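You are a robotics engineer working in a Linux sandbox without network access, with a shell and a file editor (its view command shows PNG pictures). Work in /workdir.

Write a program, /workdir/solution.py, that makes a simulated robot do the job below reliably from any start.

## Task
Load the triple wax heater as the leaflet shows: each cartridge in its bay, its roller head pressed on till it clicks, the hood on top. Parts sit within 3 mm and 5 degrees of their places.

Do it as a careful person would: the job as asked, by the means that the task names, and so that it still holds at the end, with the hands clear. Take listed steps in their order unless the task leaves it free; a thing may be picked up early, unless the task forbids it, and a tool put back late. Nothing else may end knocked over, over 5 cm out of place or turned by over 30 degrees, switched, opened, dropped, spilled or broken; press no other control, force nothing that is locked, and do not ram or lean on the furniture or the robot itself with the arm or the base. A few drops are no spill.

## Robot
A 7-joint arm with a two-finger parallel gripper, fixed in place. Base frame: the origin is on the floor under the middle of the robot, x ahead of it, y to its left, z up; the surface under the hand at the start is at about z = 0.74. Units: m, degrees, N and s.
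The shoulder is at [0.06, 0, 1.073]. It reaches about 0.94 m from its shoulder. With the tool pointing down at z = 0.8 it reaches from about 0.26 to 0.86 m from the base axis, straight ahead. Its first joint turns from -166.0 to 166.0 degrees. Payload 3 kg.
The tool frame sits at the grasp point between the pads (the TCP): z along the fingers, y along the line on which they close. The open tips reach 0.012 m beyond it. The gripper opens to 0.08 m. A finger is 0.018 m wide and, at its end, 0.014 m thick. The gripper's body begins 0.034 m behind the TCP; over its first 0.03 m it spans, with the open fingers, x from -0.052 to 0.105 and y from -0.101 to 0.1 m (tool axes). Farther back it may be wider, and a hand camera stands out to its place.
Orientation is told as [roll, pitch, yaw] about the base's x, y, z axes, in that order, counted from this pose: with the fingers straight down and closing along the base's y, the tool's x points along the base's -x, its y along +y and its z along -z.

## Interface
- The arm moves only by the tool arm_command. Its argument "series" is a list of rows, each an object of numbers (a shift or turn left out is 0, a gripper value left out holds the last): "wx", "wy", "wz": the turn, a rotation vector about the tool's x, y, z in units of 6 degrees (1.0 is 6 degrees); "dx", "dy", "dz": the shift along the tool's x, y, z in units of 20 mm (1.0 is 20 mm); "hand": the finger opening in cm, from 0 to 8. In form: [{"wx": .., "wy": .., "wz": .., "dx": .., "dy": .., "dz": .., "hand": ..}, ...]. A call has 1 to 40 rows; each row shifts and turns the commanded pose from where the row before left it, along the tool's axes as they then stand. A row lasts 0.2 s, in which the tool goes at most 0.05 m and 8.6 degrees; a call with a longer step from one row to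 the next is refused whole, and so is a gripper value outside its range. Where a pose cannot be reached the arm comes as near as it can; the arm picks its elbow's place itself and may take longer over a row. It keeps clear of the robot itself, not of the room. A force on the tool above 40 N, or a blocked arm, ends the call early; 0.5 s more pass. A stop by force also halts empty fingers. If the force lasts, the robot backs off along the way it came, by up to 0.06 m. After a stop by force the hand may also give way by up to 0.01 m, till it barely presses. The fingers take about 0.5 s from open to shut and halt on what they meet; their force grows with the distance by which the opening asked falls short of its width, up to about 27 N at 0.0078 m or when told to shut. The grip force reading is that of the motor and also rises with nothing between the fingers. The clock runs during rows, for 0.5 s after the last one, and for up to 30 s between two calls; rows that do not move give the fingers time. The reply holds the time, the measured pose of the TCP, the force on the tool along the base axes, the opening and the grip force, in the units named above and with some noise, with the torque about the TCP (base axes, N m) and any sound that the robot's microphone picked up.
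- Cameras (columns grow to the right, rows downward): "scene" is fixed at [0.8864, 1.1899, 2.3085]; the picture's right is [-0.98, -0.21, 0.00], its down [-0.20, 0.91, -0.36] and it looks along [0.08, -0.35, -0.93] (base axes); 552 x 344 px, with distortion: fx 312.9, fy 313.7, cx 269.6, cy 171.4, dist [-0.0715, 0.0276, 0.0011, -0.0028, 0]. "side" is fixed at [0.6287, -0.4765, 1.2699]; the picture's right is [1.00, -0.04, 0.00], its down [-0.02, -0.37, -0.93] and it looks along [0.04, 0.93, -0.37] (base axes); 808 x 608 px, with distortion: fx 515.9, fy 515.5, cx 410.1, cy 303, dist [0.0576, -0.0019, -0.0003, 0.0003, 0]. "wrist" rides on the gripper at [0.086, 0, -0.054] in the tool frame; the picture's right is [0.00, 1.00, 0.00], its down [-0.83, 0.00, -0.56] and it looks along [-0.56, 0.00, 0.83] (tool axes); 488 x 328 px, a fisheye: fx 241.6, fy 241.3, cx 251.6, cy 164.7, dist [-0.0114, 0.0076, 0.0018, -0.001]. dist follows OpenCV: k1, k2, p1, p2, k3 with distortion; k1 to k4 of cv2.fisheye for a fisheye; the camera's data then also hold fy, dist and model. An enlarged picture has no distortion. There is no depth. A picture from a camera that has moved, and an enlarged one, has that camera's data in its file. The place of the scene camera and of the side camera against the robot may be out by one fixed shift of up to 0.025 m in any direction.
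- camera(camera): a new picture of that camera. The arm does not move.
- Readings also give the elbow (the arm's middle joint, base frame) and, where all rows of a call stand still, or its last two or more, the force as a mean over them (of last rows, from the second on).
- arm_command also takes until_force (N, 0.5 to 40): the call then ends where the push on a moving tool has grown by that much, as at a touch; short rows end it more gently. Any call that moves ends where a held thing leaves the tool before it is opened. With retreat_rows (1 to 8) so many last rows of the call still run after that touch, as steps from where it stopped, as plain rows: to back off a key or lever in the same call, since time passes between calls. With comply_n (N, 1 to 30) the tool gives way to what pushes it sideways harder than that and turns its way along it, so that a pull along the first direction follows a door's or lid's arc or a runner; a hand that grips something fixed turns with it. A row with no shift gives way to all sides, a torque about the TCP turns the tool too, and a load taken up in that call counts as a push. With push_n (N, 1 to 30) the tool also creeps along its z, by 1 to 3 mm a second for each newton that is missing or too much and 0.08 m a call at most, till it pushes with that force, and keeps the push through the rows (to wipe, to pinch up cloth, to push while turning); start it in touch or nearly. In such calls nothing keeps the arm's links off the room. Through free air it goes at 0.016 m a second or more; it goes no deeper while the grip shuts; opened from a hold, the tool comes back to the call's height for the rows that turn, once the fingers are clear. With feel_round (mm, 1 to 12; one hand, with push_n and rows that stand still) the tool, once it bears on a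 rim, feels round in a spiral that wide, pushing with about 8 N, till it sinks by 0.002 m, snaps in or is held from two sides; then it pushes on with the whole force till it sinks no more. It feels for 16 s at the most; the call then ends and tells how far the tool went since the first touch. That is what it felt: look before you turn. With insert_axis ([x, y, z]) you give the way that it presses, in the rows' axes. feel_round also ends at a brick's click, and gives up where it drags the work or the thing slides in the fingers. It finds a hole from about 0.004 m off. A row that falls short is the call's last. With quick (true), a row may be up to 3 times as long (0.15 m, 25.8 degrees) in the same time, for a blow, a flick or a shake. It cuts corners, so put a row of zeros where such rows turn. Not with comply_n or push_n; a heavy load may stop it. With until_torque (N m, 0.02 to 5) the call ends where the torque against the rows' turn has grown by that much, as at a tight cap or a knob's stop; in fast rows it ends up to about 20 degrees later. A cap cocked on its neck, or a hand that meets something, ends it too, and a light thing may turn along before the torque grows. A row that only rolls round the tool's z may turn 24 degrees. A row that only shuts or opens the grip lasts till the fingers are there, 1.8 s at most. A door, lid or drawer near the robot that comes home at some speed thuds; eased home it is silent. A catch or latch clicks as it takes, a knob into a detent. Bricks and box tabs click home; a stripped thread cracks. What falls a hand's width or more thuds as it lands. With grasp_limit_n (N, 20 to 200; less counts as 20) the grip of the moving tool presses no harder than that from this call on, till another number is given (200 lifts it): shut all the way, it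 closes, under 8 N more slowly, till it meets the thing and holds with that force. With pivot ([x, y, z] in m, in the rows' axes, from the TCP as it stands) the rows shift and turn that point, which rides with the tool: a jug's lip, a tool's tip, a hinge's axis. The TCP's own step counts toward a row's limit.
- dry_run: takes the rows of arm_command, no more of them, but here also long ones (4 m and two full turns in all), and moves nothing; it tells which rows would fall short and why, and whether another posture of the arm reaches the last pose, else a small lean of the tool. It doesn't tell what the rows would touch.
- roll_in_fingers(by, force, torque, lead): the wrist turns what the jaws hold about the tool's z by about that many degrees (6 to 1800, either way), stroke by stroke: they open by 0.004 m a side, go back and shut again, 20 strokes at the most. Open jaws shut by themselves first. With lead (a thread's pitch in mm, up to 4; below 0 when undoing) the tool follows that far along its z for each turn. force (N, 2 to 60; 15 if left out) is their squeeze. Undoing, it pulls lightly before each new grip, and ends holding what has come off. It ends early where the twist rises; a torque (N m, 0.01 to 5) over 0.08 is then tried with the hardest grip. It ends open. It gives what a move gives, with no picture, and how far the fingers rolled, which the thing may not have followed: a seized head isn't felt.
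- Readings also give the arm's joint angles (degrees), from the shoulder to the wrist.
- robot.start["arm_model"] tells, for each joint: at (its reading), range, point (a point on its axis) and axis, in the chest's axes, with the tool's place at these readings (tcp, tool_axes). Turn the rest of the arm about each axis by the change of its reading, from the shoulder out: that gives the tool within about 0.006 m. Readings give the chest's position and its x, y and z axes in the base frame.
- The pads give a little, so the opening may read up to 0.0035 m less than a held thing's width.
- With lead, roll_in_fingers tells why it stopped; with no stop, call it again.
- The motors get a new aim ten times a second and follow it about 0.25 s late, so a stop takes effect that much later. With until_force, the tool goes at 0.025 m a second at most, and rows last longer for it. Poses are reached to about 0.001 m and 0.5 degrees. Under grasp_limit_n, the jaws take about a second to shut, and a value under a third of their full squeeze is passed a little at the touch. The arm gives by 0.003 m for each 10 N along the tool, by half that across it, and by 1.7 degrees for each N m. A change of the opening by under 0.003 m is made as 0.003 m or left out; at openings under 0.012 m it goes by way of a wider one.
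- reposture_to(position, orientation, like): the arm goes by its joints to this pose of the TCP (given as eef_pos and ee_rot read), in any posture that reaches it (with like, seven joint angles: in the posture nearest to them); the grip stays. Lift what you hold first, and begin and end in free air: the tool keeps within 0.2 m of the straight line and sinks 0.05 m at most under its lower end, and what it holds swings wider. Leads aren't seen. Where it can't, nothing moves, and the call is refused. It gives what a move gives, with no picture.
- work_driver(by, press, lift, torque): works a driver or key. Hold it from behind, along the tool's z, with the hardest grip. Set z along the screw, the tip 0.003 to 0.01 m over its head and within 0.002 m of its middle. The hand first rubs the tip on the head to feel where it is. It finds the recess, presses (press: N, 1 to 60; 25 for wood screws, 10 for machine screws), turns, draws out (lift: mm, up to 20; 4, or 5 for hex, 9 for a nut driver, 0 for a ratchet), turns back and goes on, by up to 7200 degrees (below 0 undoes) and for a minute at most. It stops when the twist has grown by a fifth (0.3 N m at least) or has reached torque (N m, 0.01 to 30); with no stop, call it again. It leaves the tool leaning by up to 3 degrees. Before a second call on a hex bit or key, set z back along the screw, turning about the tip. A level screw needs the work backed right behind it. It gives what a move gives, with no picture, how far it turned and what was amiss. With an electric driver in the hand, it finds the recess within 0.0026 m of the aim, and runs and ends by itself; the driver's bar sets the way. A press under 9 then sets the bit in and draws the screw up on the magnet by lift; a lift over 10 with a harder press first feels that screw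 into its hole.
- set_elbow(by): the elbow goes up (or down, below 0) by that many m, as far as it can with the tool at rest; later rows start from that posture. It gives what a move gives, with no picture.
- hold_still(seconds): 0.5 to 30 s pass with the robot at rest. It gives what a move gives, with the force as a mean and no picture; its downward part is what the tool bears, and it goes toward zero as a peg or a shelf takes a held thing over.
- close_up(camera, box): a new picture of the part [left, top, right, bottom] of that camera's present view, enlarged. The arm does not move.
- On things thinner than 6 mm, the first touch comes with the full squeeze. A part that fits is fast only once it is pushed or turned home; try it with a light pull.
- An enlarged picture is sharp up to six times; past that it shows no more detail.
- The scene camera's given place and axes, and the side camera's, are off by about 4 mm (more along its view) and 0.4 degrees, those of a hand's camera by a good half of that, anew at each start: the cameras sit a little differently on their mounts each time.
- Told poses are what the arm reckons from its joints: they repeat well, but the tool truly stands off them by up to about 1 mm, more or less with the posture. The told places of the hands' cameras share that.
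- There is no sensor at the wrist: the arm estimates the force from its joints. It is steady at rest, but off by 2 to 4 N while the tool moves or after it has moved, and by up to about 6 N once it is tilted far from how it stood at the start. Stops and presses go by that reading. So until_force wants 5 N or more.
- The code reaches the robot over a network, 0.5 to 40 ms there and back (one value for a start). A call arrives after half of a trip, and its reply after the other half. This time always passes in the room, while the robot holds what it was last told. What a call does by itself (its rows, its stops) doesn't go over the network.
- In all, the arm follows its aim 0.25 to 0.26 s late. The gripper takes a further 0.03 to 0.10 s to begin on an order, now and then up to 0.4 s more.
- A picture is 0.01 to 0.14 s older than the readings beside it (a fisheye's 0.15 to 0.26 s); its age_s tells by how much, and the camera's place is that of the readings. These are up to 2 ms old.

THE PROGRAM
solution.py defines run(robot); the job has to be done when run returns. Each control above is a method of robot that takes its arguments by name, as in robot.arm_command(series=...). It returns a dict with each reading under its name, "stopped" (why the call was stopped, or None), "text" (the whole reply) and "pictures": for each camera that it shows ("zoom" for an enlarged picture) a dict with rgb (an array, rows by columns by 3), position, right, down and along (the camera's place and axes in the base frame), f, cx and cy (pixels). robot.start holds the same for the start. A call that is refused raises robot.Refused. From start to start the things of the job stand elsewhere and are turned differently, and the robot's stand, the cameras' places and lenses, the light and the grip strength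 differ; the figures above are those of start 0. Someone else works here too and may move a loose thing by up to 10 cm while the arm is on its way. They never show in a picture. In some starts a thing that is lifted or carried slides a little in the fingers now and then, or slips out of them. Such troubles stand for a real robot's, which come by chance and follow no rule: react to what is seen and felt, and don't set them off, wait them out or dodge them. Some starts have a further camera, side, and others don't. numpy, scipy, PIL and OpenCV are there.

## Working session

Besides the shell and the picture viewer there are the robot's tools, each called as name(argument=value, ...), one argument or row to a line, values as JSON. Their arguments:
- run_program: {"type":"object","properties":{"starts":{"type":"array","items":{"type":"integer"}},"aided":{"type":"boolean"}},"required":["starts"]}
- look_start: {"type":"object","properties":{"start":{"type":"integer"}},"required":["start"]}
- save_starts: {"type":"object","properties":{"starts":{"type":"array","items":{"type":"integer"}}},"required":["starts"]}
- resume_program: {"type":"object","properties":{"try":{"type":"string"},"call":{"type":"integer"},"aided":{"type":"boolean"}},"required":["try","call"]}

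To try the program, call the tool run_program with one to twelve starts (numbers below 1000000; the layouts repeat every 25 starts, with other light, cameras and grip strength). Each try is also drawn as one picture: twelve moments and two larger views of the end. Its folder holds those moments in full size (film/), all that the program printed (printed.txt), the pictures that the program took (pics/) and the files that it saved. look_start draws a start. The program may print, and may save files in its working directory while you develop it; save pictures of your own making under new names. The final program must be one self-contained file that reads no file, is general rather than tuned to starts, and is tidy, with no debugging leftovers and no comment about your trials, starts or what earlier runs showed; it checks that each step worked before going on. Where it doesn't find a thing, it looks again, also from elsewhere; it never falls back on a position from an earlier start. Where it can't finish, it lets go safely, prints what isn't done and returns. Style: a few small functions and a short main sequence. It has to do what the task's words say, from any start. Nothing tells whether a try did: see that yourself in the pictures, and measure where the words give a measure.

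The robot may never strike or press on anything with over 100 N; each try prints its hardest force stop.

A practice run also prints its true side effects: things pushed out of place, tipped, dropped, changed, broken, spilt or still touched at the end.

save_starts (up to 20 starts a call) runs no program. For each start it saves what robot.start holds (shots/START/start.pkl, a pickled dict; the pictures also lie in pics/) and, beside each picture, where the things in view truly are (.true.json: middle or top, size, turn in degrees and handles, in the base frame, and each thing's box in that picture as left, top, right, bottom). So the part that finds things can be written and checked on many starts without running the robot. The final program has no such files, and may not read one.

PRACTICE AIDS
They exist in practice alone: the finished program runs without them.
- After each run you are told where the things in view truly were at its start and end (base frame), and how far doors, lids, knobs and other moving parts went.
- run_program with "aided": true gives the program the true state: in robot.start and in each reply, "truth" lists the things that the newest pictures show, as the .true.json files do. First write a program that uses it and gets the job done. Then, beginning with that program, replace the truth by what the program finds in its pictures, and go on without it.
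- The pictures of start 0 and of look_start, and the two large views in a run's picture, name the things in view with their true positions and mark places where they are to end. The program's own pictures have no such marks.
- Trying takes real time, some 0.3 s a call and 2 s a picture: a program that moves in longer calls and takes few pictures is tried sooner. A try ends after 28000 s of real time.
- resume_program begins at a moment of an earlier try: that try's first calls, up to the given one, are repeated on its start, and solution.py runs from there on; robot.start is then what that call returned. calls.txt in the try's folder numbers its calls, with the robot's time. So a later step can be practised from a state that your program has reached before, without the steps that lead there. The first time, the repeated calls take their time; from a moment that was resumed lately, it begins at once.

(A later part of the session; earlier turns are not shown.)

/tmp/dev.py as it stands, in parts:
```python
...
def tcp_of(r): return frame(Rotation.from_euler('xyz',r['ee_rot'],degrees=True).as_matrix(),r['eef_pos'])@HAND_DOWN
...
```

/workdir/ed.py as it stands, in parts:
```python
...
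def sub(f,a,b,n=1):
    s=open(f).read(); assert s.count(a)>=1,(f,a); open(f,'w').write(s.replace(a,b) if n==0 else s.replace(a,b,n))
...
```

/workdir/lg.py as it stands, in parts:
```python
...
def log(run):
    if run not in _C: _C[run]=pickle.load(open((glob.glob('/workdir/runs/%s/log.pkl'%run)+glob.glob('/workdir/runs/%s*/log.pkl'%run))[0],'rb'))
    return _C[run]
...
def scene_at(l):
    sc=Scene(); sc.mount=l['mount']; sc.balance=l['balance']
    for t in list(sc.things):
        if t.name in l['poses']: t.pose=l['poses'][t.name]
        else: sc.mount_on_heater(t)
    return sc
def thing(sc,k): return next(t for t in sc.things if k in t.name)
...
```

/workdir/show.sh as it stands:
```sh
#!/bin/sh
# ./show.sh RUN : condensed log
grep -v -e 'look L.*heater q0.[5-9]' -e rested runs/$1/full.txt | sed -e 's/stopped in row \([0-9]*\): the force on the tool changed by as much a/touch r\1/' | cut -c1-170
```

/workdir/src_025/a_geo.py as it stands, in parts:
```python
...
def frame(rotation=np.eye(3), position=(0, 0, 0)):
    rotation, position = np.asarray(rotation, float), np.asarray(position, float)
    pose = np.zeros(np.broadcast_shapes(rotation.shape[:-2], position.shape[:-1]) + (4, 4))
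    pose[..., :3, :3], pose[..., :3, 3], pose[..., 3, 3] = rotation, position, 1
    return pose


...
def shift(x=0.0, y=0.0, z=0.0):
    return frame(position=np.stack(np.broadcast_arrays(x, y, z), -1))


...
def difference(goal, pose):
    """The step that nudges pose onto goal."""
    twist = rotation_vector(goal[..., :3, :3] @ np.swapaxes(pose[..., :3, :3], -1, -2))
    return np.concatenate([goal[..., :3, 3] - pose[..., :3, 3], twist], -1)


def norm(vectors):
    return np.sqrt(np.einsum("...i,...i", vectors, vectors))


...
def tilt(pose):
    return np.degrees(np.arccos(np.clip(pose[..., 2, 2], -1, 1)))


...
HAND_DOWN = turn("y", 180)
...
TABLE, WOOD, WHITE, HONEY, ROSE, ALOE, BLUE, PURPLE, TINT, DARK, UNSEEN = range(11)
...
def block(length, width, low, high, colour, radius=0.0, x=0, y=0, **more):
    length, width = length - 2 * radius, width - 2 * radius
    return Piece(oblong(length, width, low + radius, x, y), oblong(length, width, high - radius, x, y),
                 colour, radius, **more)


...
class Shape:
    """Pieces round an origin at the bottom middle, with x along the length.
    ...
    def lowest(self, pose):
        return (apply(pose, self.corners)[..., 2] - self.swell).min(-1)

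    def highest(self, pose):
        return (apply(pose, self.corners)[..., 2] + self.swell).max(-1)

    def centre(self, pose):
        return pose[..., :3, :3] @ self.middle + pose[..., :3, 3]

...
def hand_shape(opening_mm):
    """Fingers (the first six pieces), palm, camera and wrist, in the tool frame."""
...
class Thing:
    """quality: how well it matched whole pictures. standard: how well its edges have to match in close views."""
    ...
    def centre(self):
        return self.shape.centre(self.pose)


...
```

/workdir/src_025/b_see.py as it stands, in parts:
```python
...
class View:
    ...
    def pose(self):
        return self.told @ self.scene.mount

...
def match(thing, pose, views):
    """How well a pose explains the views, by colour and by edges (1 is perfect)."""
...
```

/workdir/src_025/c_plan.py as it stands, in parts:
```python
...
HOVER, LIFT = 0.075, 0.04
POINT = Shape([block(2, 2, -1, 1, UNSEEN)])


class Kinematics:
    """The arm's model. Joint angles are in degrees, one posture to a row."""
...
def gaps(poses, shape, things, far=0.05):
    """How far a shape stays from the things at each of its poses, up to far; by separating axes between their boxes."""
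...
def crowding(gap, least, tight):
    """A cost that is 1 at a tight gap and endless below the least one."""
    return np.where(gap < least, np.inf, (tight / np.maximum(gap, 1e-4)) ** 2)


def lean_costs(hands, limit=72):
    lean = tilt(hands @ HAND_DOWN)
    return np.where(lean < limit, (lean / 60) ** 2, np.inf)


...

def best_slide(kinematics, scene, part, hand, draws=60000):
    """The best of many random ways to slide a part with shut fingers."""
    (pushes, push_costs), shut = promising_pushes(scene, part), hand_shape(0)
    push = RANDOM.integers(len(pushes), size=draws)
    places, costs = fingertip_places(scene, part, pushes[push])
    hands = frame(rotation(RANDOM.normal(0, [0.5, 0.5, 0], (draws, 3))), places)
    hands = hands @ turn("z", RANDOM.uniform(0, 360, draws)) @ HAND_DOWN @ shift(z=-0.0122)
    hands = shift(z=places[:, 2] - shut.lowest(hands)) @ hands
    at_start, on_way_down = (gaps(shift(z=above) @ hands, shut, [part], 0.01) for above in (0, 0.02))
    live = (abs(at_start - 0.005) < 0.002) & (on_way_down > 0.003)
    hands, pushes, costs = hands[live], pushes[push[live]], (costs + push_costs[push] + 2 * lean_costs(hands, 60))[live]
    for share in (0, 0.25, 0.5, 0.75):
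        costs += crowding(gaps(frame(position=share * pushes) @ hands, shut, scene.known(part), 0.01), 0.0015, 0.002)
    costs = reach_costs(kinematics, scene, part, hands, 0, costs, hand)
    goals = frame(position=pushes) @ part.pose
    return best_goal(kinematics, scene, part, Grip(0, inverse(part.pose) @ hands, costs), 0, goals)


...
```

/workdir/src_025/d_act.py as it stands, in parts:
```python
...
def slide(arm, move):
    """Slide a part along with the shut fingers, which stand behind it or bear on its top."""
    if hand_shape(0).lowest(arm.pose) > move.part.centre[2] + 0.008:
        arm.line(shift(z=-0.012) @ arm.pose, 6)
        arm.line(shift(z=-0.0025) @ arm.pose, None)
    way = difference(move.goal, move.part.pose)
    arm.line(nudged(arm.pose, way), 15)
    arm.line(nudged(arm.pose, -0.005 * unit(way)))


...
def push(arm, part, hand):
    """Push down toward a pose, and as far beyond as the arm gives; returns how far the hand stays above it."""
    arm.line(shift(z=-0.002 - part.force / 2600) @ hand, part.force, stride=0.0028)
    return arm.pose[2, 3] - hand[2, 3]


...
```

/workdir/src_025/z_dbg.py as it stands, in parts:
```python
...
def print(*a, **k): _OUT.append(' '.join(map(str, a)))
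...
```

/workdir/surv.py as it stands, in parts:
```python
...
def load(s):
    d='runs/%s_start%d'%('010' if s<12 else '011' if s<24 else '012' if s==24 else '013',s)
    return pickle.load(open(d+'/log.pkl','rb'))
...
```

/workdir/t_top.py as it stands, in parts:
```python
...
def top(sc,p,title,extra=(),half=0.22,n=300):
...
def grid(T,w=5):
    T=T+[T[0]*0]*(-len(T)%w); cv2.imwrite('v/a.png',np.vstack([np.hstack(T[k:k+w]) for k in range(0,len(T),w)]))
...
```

```bash
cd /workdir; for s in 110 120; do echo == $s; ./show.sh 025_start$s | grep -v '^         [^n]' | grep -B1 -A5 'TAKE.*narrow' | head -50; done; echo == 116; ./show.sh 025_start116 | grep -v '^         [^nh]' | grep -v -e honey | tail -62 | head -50
```

```text
== 110
[ 738]    look L128 #408 narrow head q0.87 0.87 d2.8mm 2.7deg err(0.6 -0.7 1.1 y0.8 t0.8)
[ 738] TAKE #408 narrow head t91 c14.5 w54/74 l52>36 t3 [0.2  0.66] q [ 92.  70. -63. 114. -26. -33. -96.]
[ 751]    holds 54 34.0
[ 751] elbow [80.9, 63.0, -47.6, 112.4, -16.0, -31.7, -115.9] -> [62.9, 52.7, -19.3, 112.5, 15.0, -31.3, -163.2] None
[ 758] UNWIND [94.8, 21.7, -53.8, 119.3, 19.3, -2.0, -173.0] -> [98.6, 23.8, -57.9, 119.4, 19.9, 0.2, -170.4] the held thing left the tool; the commanded pose is now the 
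Looking again: the narrow head slipped out of the fingers.
[ 769] elbow [98.0, 47.6, -38.4, 88.0, 65.0, 78.1, -132.5] -> [86.1, 42.6, -21.7, 88.9, 54.0, 70.7, -129.0] None
--
[ 815]    look L137 #449 narrow head q0.89 0.86 d1.3mm 0.4deg err(-0.1 0.2 0.0 y0.2 t0.2)
[ 815] TAKE #449 narrow head t110 c20.2 w54/74 l47>36 t27 [0.2  0.66] q [ 45.  43. -10.  96.  62.  66.  46.]
[ 826]    holds 54 34.1
[ 826]   #456 ['heard: thud'] stopped in row 37: the held thing left the tool; the command [-0.2, -2.0, -2.1]
Looking again: the narrow head slipped out of the fingers.
[ 835]   #457 ['heard: thud'] None [-1.5, -1.0, -1.2]
[ 856] survey #470 mount [-1.4  0.2 -1.3 -0.2  0.3 -0.1]
== 120
[ 470]    look L85 #250 narrow head q0.87 0.83 d1.4mm 0.7deg err(-1.3 -0.3 0.1 y0.1 t0.3)
[ 470] TAKE #250 narrow head t90 c23.9 w54/74 l3>13 t100 [0.4  0.34] q [ 58.  31. -19. 113.  18.  41.  20.]
[ 483]    holds 54 42.1
[ 485]    look L87 #259 narrow head q0.88 0.88 d0.9mm 0.0deg err(-0.7 -0.3 -0.8 y-0.1 t-0.1)
[ 490]    let go #262 off [-0.2  0.2  1.1] [ 0.3  0.4 -0.2] [-0.7, 3.4, 1.8]
[ 497]    look L89 #268 narrow head q0.88 0.89 d4.0mm 10.3deg err(-1.0 -0.0 0.1 y-0.1 t0.3)
[ 497] TAKE #268 narrow head t110 c17.7 w54/74 l53>36 t21 [0.16 0.62] q [ 45.  41. -12.  98.  26.  92.  12.]
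[ 507]    holds 53 42.5
[ 507]   #275 ['heard: thud'] stopped in row 9: the held thing left the tool; the commande [0.3, 1.0, -0.2]
Looking again: the narrow head slipped out of the fingers.
[ 510]   #276 ['heard: thud, thud'] None [-0.5, 0.6, -0.1]
[ 531] survey #289 mount [ 1.  -0.1 -2.6 -0.  -0.4 -0.3]
== 116
[ 827]    look L138 #456 medium head q0.63 0.86 d1.3mm 0.1deg err(-0.4 -0.5 -1.1 y0.1 t0.2)
[ 833]    look L140 #459 medium head q0.64 0.86 d0.5mm 0.0deg err(-1.1 -0.7 -1.0 y0.1 t0.2)
[ 838]   #461 ['heard: snap'] None [-5.7, -9.4, 21.6]
[ 841]    push -> -0.6
[ 841]    let go #461 off [-0.3  0.9 -0.6] [ 0.   0.2 -0.3] [-5.7, -9.4, 21.6]
[ 845]    seat L142 medium head True q0.70 0.79 dz -0.3 click True
[ 845] SEATED medium head
[ 858]    look L144 #471 narrow head q0.88 0.90 d2.1mm 2.4deg err(-0.9 -0.2 0.1 y-0.3 t1.2)
[ 868]    look L146 #475 narrow head q0.89 0.93 d0.2mm 0.4deg err(-0.9 -0.1 0.2 y-0.2 t0.8)
[ 868] TAKE #475 narrow head t86 c-4.3 w0/0 l38>38 t86 [0.47 0.4 ] q [ 33.  38.   9.  99.  39.  58. -11.]
Looking again: the narrow head has been slid aside.
[ 912] survey #502 mount [ 2.4 -1.6 -2.4 -0.2  0.2 -0.1]
         heater [0.361 0.526 0.817] t0 q0.67 0.73 err(0.0 -0.4 -0.2 y0.3 t0.0)
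         hood [0.221 0.706 0.763] t88 q0.69 0.71 err(0.4 -1.8 -2.4 y0.1 t-1.9)
         narrow head [0.483 0.47  0.753] t84 q0.88 0.61 err(-0.2 0.0 -0.2 y-0.3 t-0.7)
[ 926]    look L155 #507 narrow head q0.88 0.89 d0.2mm 2.5deg err(-0.3 0.2 -0.1 y-0.1 t1.8)
[ 937]    look L157 #511 narrow head q0.89 0.90 d0.5mm 0.7deg err(-0.6 -0.2 0.1 y-0.2 t1.1)
[ 937] TAKE #511 narrow head t86 c-4.1 w0/0 l38>38 t87 [0.48 0.4 ] q [ 36.  30.  10. 113.  60.  34.  -0.]
Looking again: the narrow head has been slid aside.
[ 983] survey #538 mount [ 2.4 -1.6 -2.4 -0.2  0.2 -0.1]
         heater [0.361 0.526 0.818] t0 q0.66 0.72 err(-0.1 -0.5 -0.2 y0.3 t0.0)
         hood [0.22  0.706 0.763] t89 q0.70 0.70 err(0.2 -1.8 -2.0 y-0.2 t-1.1)
         narrow head [0.483 0.47  0.753] t85 q0.85 0.64 err(-0.4 0.1 -0.3 y-0.2 t0.5)
[ 997]    look L165 #542 narrow head q0.82 0.93 d0.7mm 1.2deg err(-0.9 0.4 0.1 y-0.1 t1.5)
[ 997] TAKE #542 narrow head t87 c-3.7 w0/0 l44>44 t85 [0.48 0.4 ] q [  22.   34.   23.  112.   57.   35. -117.]
Looking again: the narrow head has been slid aside.
[1040] survey #569 mount [ 2.4 -1.6 -2.4 -0.2  0.2 -0.1]
         heater [0.361 0.526 0.818] t0 q0.63 0.73 err(-0.1 -0.4 -0.2 y0.2 t0.0)
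         hood [0.22  0.706 0.763] t90 q0.73 0.69 err(0.1 -1.5 -2.2 y0.1 t-0.5)
         narrow head [0.483 0.47  0.753] t85 q0.86 0.63 err(-0.2 0.2 -0.3 y-0.5 t0.1)
[1054]    look L174 #574 narrow head q0.87 0.88 d0.7mm 2.3deg err(-0.8 -0.0 0.0 y-0.3 t2.4)
[1054] TAKE #574 narrow head t87 c-4.5 w0/0 l40>40 t87 [0.48 0.4 ] q [ 33.  29.  13. 116.  63.  26. -35.]
Looking again: the narrow head has been slid aside.
[1105] survey #601 mount [ 2.4 -1.6 -2.4 -0.2  0.2 -0.1]
         heater [0.361 0.525 0.818] t0 q0.67 0.72 err(0.2 -0.6 -0.0 y0.4 t0.0)
         hood [0.221 0.706 0.763] t89 q0.66 0.70 err(0.4 -1.7 -2.2 y-0.0 t-1.5)
         narrow head [0.483 0.47  0.753] t85 q0.84 0.64 err(-0.4 0.1 -0.2 y-0.2 t0.3)
[1120]    look L183 #606 narrow head q0.87 0.91 d0.5mm 0.4deg err(-0.5 0.2 0.3 y-0.3 t0.6)
[1120] TAKE #606 narrow head t86 c-3.4 w0/0 l40>40 t85 [0.48 0.4 ] q [  16.   35.   31.  114.   45.   28. -166.]
Looking again: the narrow head has been slid aside.
[1164] survey #633 mount [ 2.4 -1.6 -2.4 -0.2  0.2 -0.1]
         heater [0.361 0.526 0.817] t0 q0.67 0.73 err(0.0 -0.3 -0.3 y0.3 t0.0)
         hood [0.22  0.705 0.763] t89 q0.66 0.73 err(0.2 -2.0 -1.7 y0.1 t-0.7)
         narrow head [0.484 0.47  0.752] t86 q0.86 0.66 err(-0.1 0.3 -1.0 y-0.4 t0.8)
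[1178]    look L192 #638 narrow head q0.86 0.93 d1.5mm 0.6deg err(-0.5 -0.1 0.4 y-0.4 t0.4)
[1178] TAKE #638 narrow head t85 c-3.5 w0/0 l44>44 t86 [0.47 0.4 ] q [  20.   37.   23.  107.   46.   45. -132.]
Looking again: the narrow head has been slid aside.
[1222] survey #665 mount [ 2.4 -1.6 -2.4 -0.2  0.2 -0.1]
         heater [0.361 0.526 0.817] t0 q0.66 0.73 err(-0.1 -0.3 -0.3 y0.3 t0.0)
         hood [0.22  0.706 0.763] t88 q0.71 0.69 err(0.2 -1.5 -2.5 y0.1 t-1.7)
```

View /workdir/runs/025_start116/film.png

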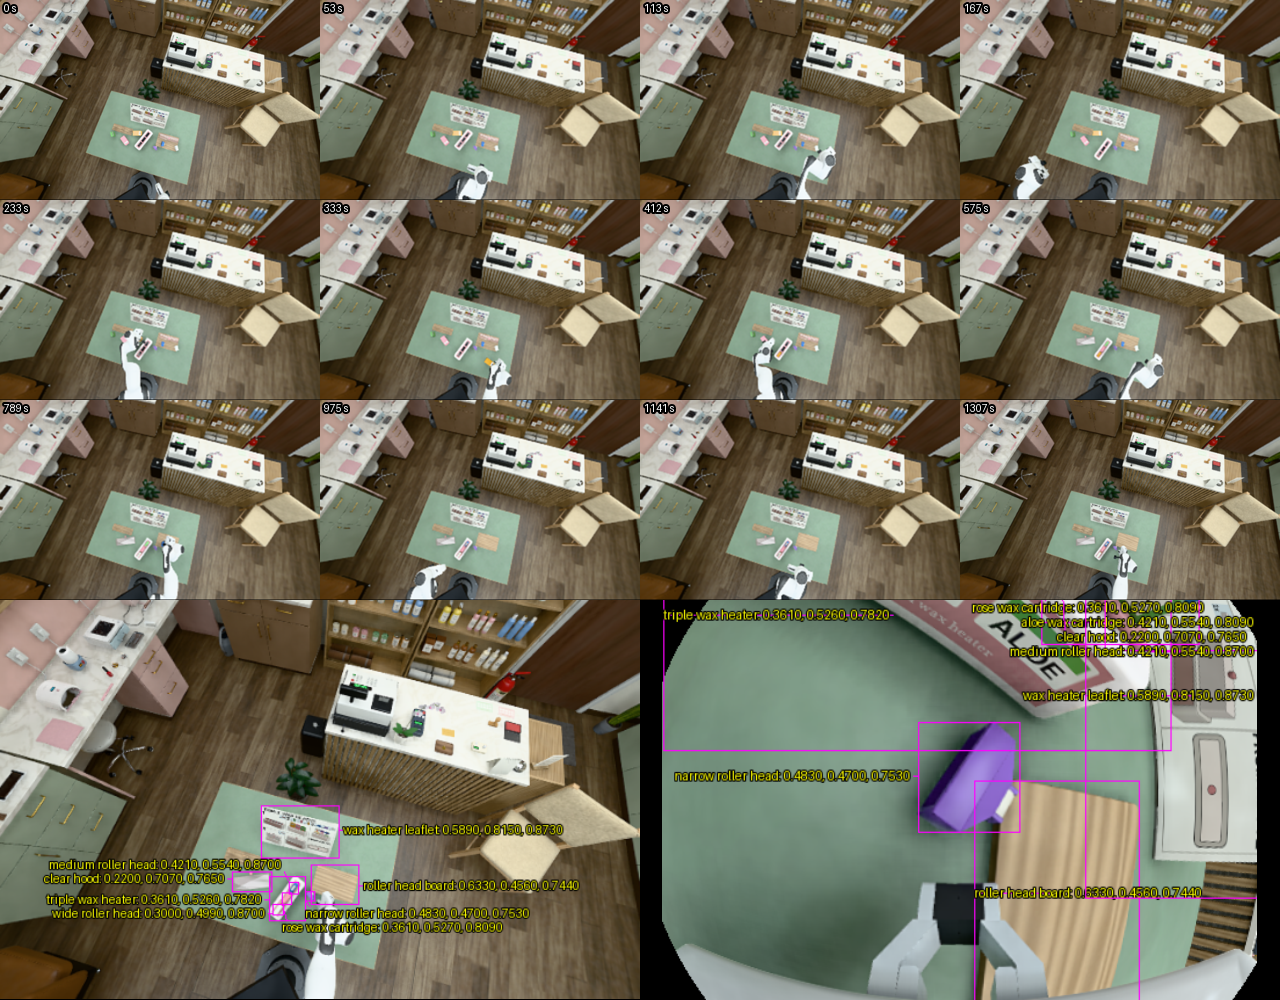

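```bash
cd /workdir; cat > t35.py <<'E'
from lg import *
from t_top import top,grid
L=log('025_start116'); l=L[145]; sc=scene_at(l); F=pickle.load(open('fits/116.pkl','rb')); sc.outline=F['outline']
st=pickle.load(open('shots/16/start.pkl','rb')); K=Kinematics(st); p=thing(sc,'narrow'); T=[]
for k in range(4):
    m=best_slide(K,sc,p,tcp_of(l['r'])); h=p.pose@m.grasp; way=difference(m.goal,p.pose)[:3]
    g=gaps(frame(position=np.linspace(0,1,8)[:,None]*way)@h,hand_shape(0),[p]); print(np.round(way,3),np.round(g*1e3,1),'low',round(hand_shape(0).lowest(h),4),'tip',np.round((h@shift(z=.0122))[:3,3]-p.centre,3),'lean',round(tilt(h@HAND_DOWN)))
    T.append(top(sc,p,'',[Thing('hand',Shape(hand_shape(0).pieces[0:1]+hand_shape(0).pieces[3:4]),frame(position=s*way)@h) for s in (0,1)],half=.12))
print(np.round(p.pose,3),p.shape.highest(p.pose))
grid(T,4)
E
python3 t35.py; cp v/a.png v/b.png; sed -n 474,481p runs/025_start116/calls.txt
```

```text
[ 0.   -0.07  0.  ] [ 5.7  5.4  5.1  4.8  4.9  8.4 13.6 19. ] low 0.753 tip [0.    0.026 0.026] lean 38
[ 0.   -0.07  0.  ] [ 4.6  3.6  3.5  3.7  4.   6.  11.1 16.2] low 0.753 tip [0.    0.03  0.026] lean 41
[ 0.018 -0.068  0.   ] [ 3.4  3.5  3.5  3.6  5.8 11.  16.9 22.7] low 0.753 tip [-0.005  0.017  0.025] lean 38
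[-0.018 -0.068  0.   ] [ 4.9  3.8  2.6  2.2  2.6  5.8 11.  16.2] low 0.753 tip [0.005 0.02  0.024] lean 37
[[-0.254 -0.063  0.965  0.465]
 [ 0.967 -0.021  0.253  0.465]
 [ 0.004  0.998  0.067  0.752]
 [ 0.     0.     0.     1.   ]] 0.7650312616910103
474 867.9 s camera
475 868.2 s close_up
476 869.9 s arm_command
477 872.7 s arm_command
478 876.2 s arm_command
479 877.1 s arm_command
480 878.9 s arm_command
481 880.2 s arm_command
```

View /workdir/v/b.png

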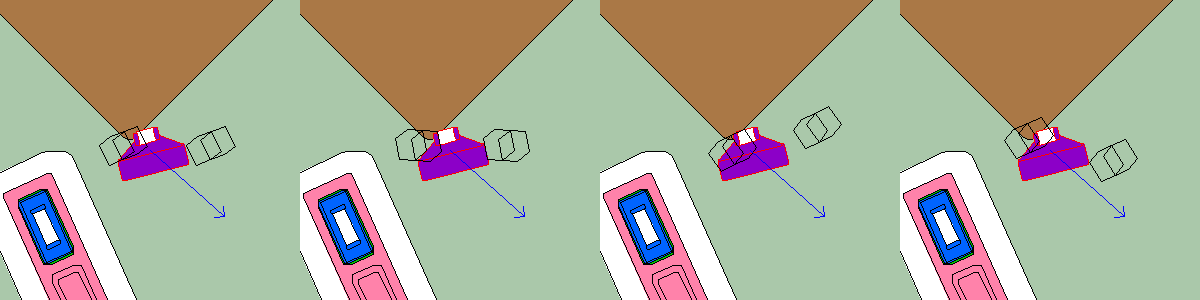

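```bash
cd /workdir; grep -n "TIPS\|def best_slide" src/*.py; cat > e45.py <<'E'
from ed import *
sub(p,'''POINT = Shape([block(2, 2, -1, 1, UNSEEN)])
''','''POINT, SHUT_TIPS = Shape([block(2, 2, -1, 1, UNSEEN)]), Shape([block(18, 29.2, -6, 12.2, UNSEEN)])
''')
sub(p,'''    hands = shift(z=places[:, 2] - shut.lowest(hands)) @ hands
    at_start, on_way_down = (gaps(shift(z=above) @ hands, shut, [part], 0.01) for above in (0, 0.02))
    live = (abs(at_start - 0.005) < 0.002) & (on_way_down > 0.003)
    hands, pushes, costs = hands[live], pushes[push[live]], (costs + push_costs[push] + 2 * lean_costs(hands, 60))[live]
''','''    hands = shift(z=places[:, 2] - SHUT_TIPS.lowest(hands)) @ hands
    live = abs(gaps(hands, SHUT_TIPS, [part], 0.01) - 0.005) < 0.002
    hands, pushes, costs = hands[live], pushes[push[live]], (costs + push_costs[push] + 2 * lean_costs(hands, 60))[live]
    for above in (0, 0.02):
        costs += crowding(gaps(shift(z=above) @ hands, shut, [part], 0.01), 0.003, 0)
''')
sub(p,'draws=60000','draws=150000')
sub(d,'if hand_shape(0).lowest(arm.pose) > move.part.centre[2] + 0.008:','if SHUT_TIPS.lowest(arm.pose) > move.part.centre[2] + 0.008:')
E
grep -q SHUT_TIPS src/c_plan.py || python3 e45.py; time python3 t35.py; cp v/a.png v/b.png; time timeout 400 python3 t23.py "[110,120,116,100,101,108]"
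```

```text
src/c_plan.py:254:def best_slide(kinematics, scene, part, hand, draws=60000):
[ 0.   -0.07  0.  ] [  3.8  -5.1  -6.8  -8.6 -10.2 -11.   -9.7  -6. ] low 0.753 tip [0.    0.043 0.008] lean 28
[ 0.   -0.07  0.  ] [  4.5  -4.4  -7.5  -7.1  -8.7 -10.3 -10.9  -7. ] low 0.753 tip [0.    0.044 0.008] lean 32
[ 0.   -0.07  0.  ] [  4.8  -3.8  -7.   -6.8  -8.2 -10.  -10.7  -7.3] low 0.753 tip [0.    0.045 0.009] lean 36
[ 0.018 -0.068  0.   ] [ 3.2 -5.4 -9.  -9.  -8.9 -8.9 -8.8 -5.4] low 0.753 tip [-0.011  0.043  0.007] lean 32
[[-0.254 -0.063  0.965  0.465]
 [ 0.967 -0.021  0.253  0.465]
 [ 0.004  0.998  0.067  0.752]
 [ 0.     0.     0.     1.   ]] 0.7650312616910103
110 moves 13 detour [10, 5, 0, 8, 30, 11] inset [25, 20, 21, 21, 21, 21, 18, 18, 21, 21, 17, 18, 21]
100 moves 16 detour [9, 0, 10, 8, 9, 9, 15, 9, 8] inset [28, 20, 20, 9, 19, 20, 19, 19, 20, 15, 15, 20, 18, 18, 20, 23]
108 moves 12 detour [2, 31, 13, 9, 31] inset [29, 29, 20, 20, 19, 20, 18, 19, 19, 19, 20, 19]
120 moves 15 detour [14, 8, 7, 20, 0, 30, 9, 8] inset [21, 21, 22, 20, 21, 19, 20, 19, 19, 19, 21, 20, 20, 21, 23]
116 moves 14 detour [18, 8, 3, 7, 8, 13, 31] inset [16, 16, 18, 18, 18, 15, 18, 18, 18, 19, 18, 19, 18, 18]
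101 moves 16 detour [9, 22, 8, 0, 8, 9, 8, 9, 8] inset [29, 15, 15, 21, 21, 21, 19, 17, 18, 18, 17, 18, 20, 17, 18, 29]
real	0m35.636s
user	0m33.036s
sys	0m1.337s

real	2m8.026s
user	4m4.610s
sys	0m2.033s
```

View /workdir/v/a.png

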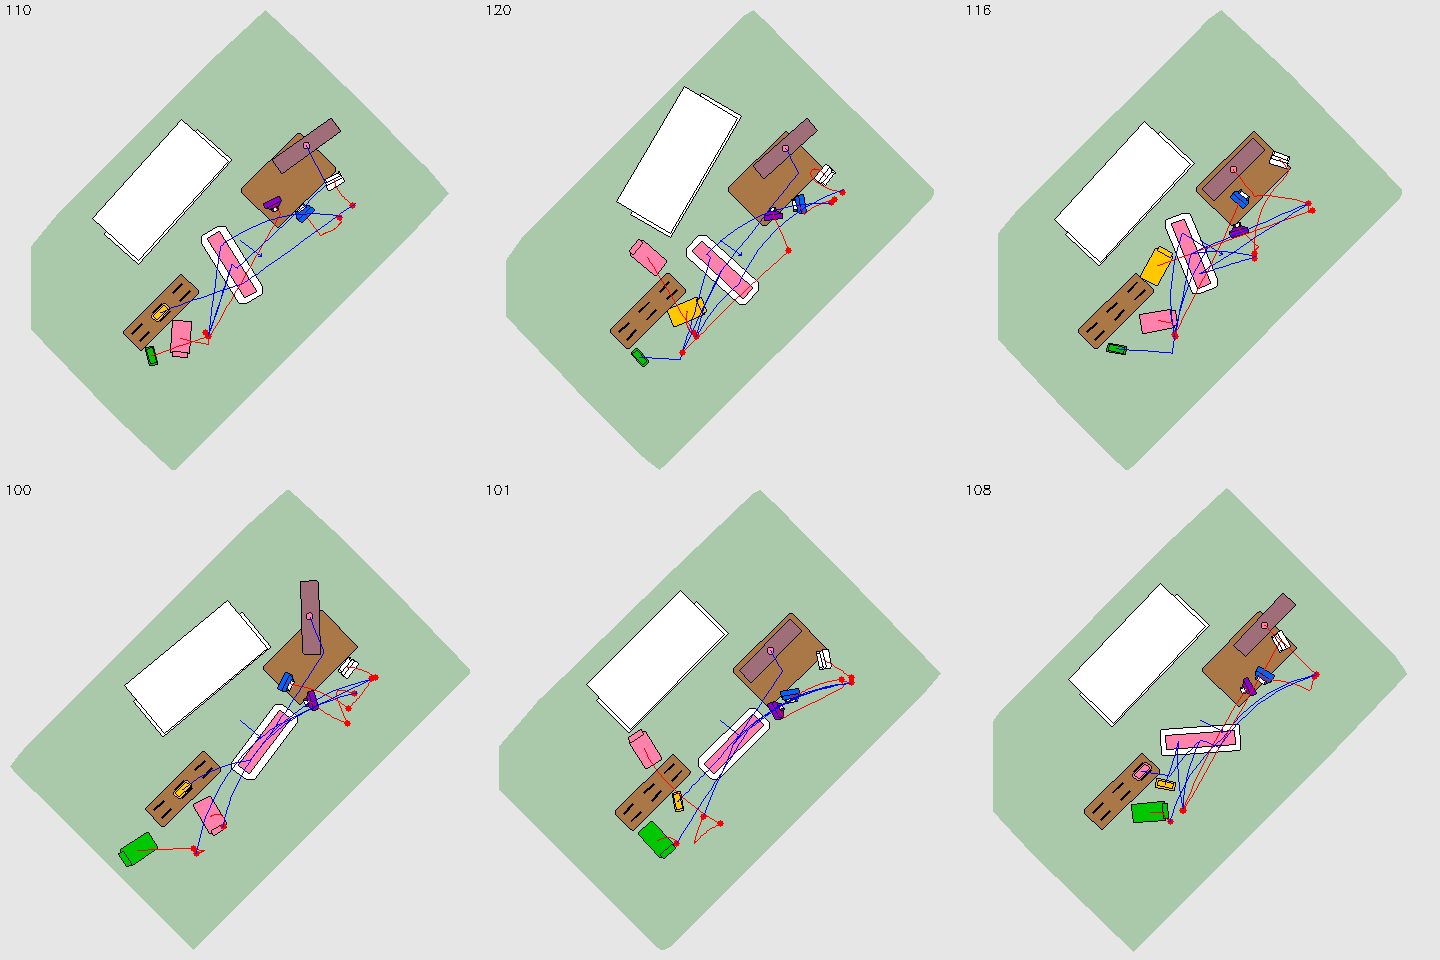

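```bash
cd /workdir; cat > t36.py <<'E'
import re,glob,numpy as np
rows=[]
for f in sorted(glob.glob('runs/0[12][0-9]_*/full.txt')):
    if f[5:8]<'018': continue
    L=open(f).read().split('\n'); pos={}; take=None; pend=None; heater=None; ntake=0
    for i,l in enumerate(L):
        m=re.match(r'\s+(\w+(?: \w+)?) (None|\[([^\]]*)\])',l)
        if m:
            n=m[1]; p=None if m[2]=='None' else np.array(m[3].split(),float)[:2]
            if pend and pend[0]==n:
                a,b=pend[1],pend[2]
                if p is None or a is None: d=np.nan
                else:
                    t=np.clip((p-a)@(b-a)/((b-a)@(b-a)+1e-9),0,1); d=np.linalg.norm(p-a-t*(b-a))
                rows.append((n.split()[-1],pend[3],pend[4],pend[5],d,np.linalg.norm(b-a) if a is not None else 0,f[5:-9])); pend=None
            pos[n]=p
        m=re.search(r'TAKE #\d+ (\w+(?: head| cartridge)?) t(\d+) .* w(\d+)/.*?(SEAT|\[([^\]]*)\]) q',l)
        if m:
            g=pos['heater'] if m[4]=='SEAT' else np.array(m[5].split(),float); take=(m[1],pos.get(m[1]),g,'seat' if m[4]=='SEAT' else 'put'+m[3]); pos[m[1]]=g
        if 'left the tool' in l or 'the held thing left' in l:
            r=re.search(r'row (\d+)',l); pend=take+(int(r[1]) if r else -1,'thud' in l)
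for k in ('head','cartridge','hood'):
    for th in (False,True):
        R=[r for r in rows if r[0]==k and r[3]==th]
        print(k,'thud' if th else 'soft',len(R),' '.join('%s/%.0f:%s'%(r[1],r[5]*100,'LOST' if np.isnan(r[4]) else '%.0f'%(r[4]*100)) for r in sorted(R,key=lambda r:np.nan_to_num(r[4],nan=9))))
E
python3 t36.py; cat runs/0{18,19,20,21,22,23,24,25}_*/full.txt | grep -c 'TAKE'; cat runs/0{18,19,20,21,22,23,24,25}_*/full.txt | grep -c UNWIND;  grep -h -B4 UNWIND runs/0{20,21,22,23,24,25}_*/full.txt | grep -e UNWIND -e TAKE -e DRY | cut -c1-150
```

```text
head soft 32 put54/49:0 put54/2:0 seat/42:0 put54/8:0 put54/24:1 put54/19:1 put54/11:1 put54/11:1 put54/6:1 put54/45:2 put54/40:2 put54/58:2 put54/8:2 put54/16:2 put54/44:2 put54/6:4 put54/15:4 put24/0:5 put54/16:5 put54/14:6 put54/0:7 put54/0:7 put54/0:7 put54/45:7 put54/11:7 put54/16:8 put54/15:11 put54/2:11 seat/38:13 put54/6:14 put54/4:14 put54/4:16
head thud 9 seat/28:2 seat/36:2 put54/11:2 put54/16:4 put54/8:4 seat/39:6 put54/4:94 put54/36:LOST put54/37:LOST
cartridge soft 26 put56/6:0 put56/26:0 put56/5:0 put56/30:0 seat/26:1 seat/24:1 put25/18:1 put56/18:1 put56/6:2 seat/27:2 seat/38:2 put56/32:3 put25/7:3 put56/44:3 put56/15:4 put56/29:4 seat/28:4 seat/29:4 seat/33:5 seat/24:6 put56/5:6 seat/42:6 seat/24:8 seat/23:8 seat/15:8 seat/20:8
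cartridge thud 17 seat/23:0 seat/39:0 seat/26:1 put56/5:3 put56/14:5 put25/0:5 put25/3:7 seat/28:7 put25/17:7 seat/34:7 seat/24:8 put56/6:9 put25/7:9 seat/25:9 seat/22:9 seat/28:15 put56/5:18
hood soft 8 seat/30:0 put20/22:0 seat/40:0 seat/34:1 put20/22:1 put20/22:2 seat/36:6 seat/40:10
hood thud 6 seat/29:0 seat/43:0 seat/50:4 put20/49:5 seat/41:7 seat/41:11
999
1
[ 738] TAKE #408 narrow head t91 c14.5 w54/74 l52>36 t3 [0.2  0.66] q [ 92.  70. -63. 114. -26. -33. -96.]
[ 758] UNWIND [94.8, 21.7, -53.8, 119.3, 19.3, -2.0, -173.0] -> [98.6, 23.8, -57.9, 119.4, 19.9, 0.2, -170.4] the held thing left the tool; the comman
```

```bash
cd /workdir && ls && cat build.sh && wc -l src/*
```

```text
az.py
brief.sh
build.sh
colours.npy
dev.py
e40.py
e41.py
e42.py
e43.py
e44.py
e45.py
ed.py
explib.py
fits
harvest.py
kin.py
learn.py
lg.py
m1.py
m2.py
m3.py
m4.py
m5.py
meas.py
mo.py
mont.py
pics
rp.py
runs
shots
show.sh
sidecam.pkl
solution.py
src
src_015
src_016
src_018
src_019
src_020
src_021
src_022
src_023
src_024
src_025
start0
surv.py
survey_collect.py
t1.py
t10.py
t11.py
t12.py
t13.py
t14.py
t15.py
t16.py
t17.py
t18.py
t19.py
t2.py
t20.py
t21.py
t22.py
t23.py
t24.py
t25.py
t26.py
t27.py
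t28.py
t29.py
t3.py
t30.py
t31.py
t32.py
t33.py
t34.py
t35.py
t36.py
t4.py
t5.py
t6.py
t7.py
t8.py
t9.py
t_cal.py
t_cls.py
t_lf.py
t_mv.py
t_plan.py
t_see.py
t_top.py
t_w2.py
t_why.py
tab.py
v
#!/bin/sh
# ./build.sh [dev]
cd /workdir; cat src/a_geo.py src/b_see.py src/c_plan.py src/d_act.py > solution.py
[ "$1" = dev ] && cat src/z_dbg.py >> solution.py
python3 -c "import ast;ast.parse(open('/workdir/solution.py').read())"; wc -l solution.py
  325 src/a_geo.py
  483 src/b_see.py
  347 src/c_plan.py
  541 src/d_act.py
   38 src/x_exp.py
  100 src/z_dbg.py
 1834 total
```

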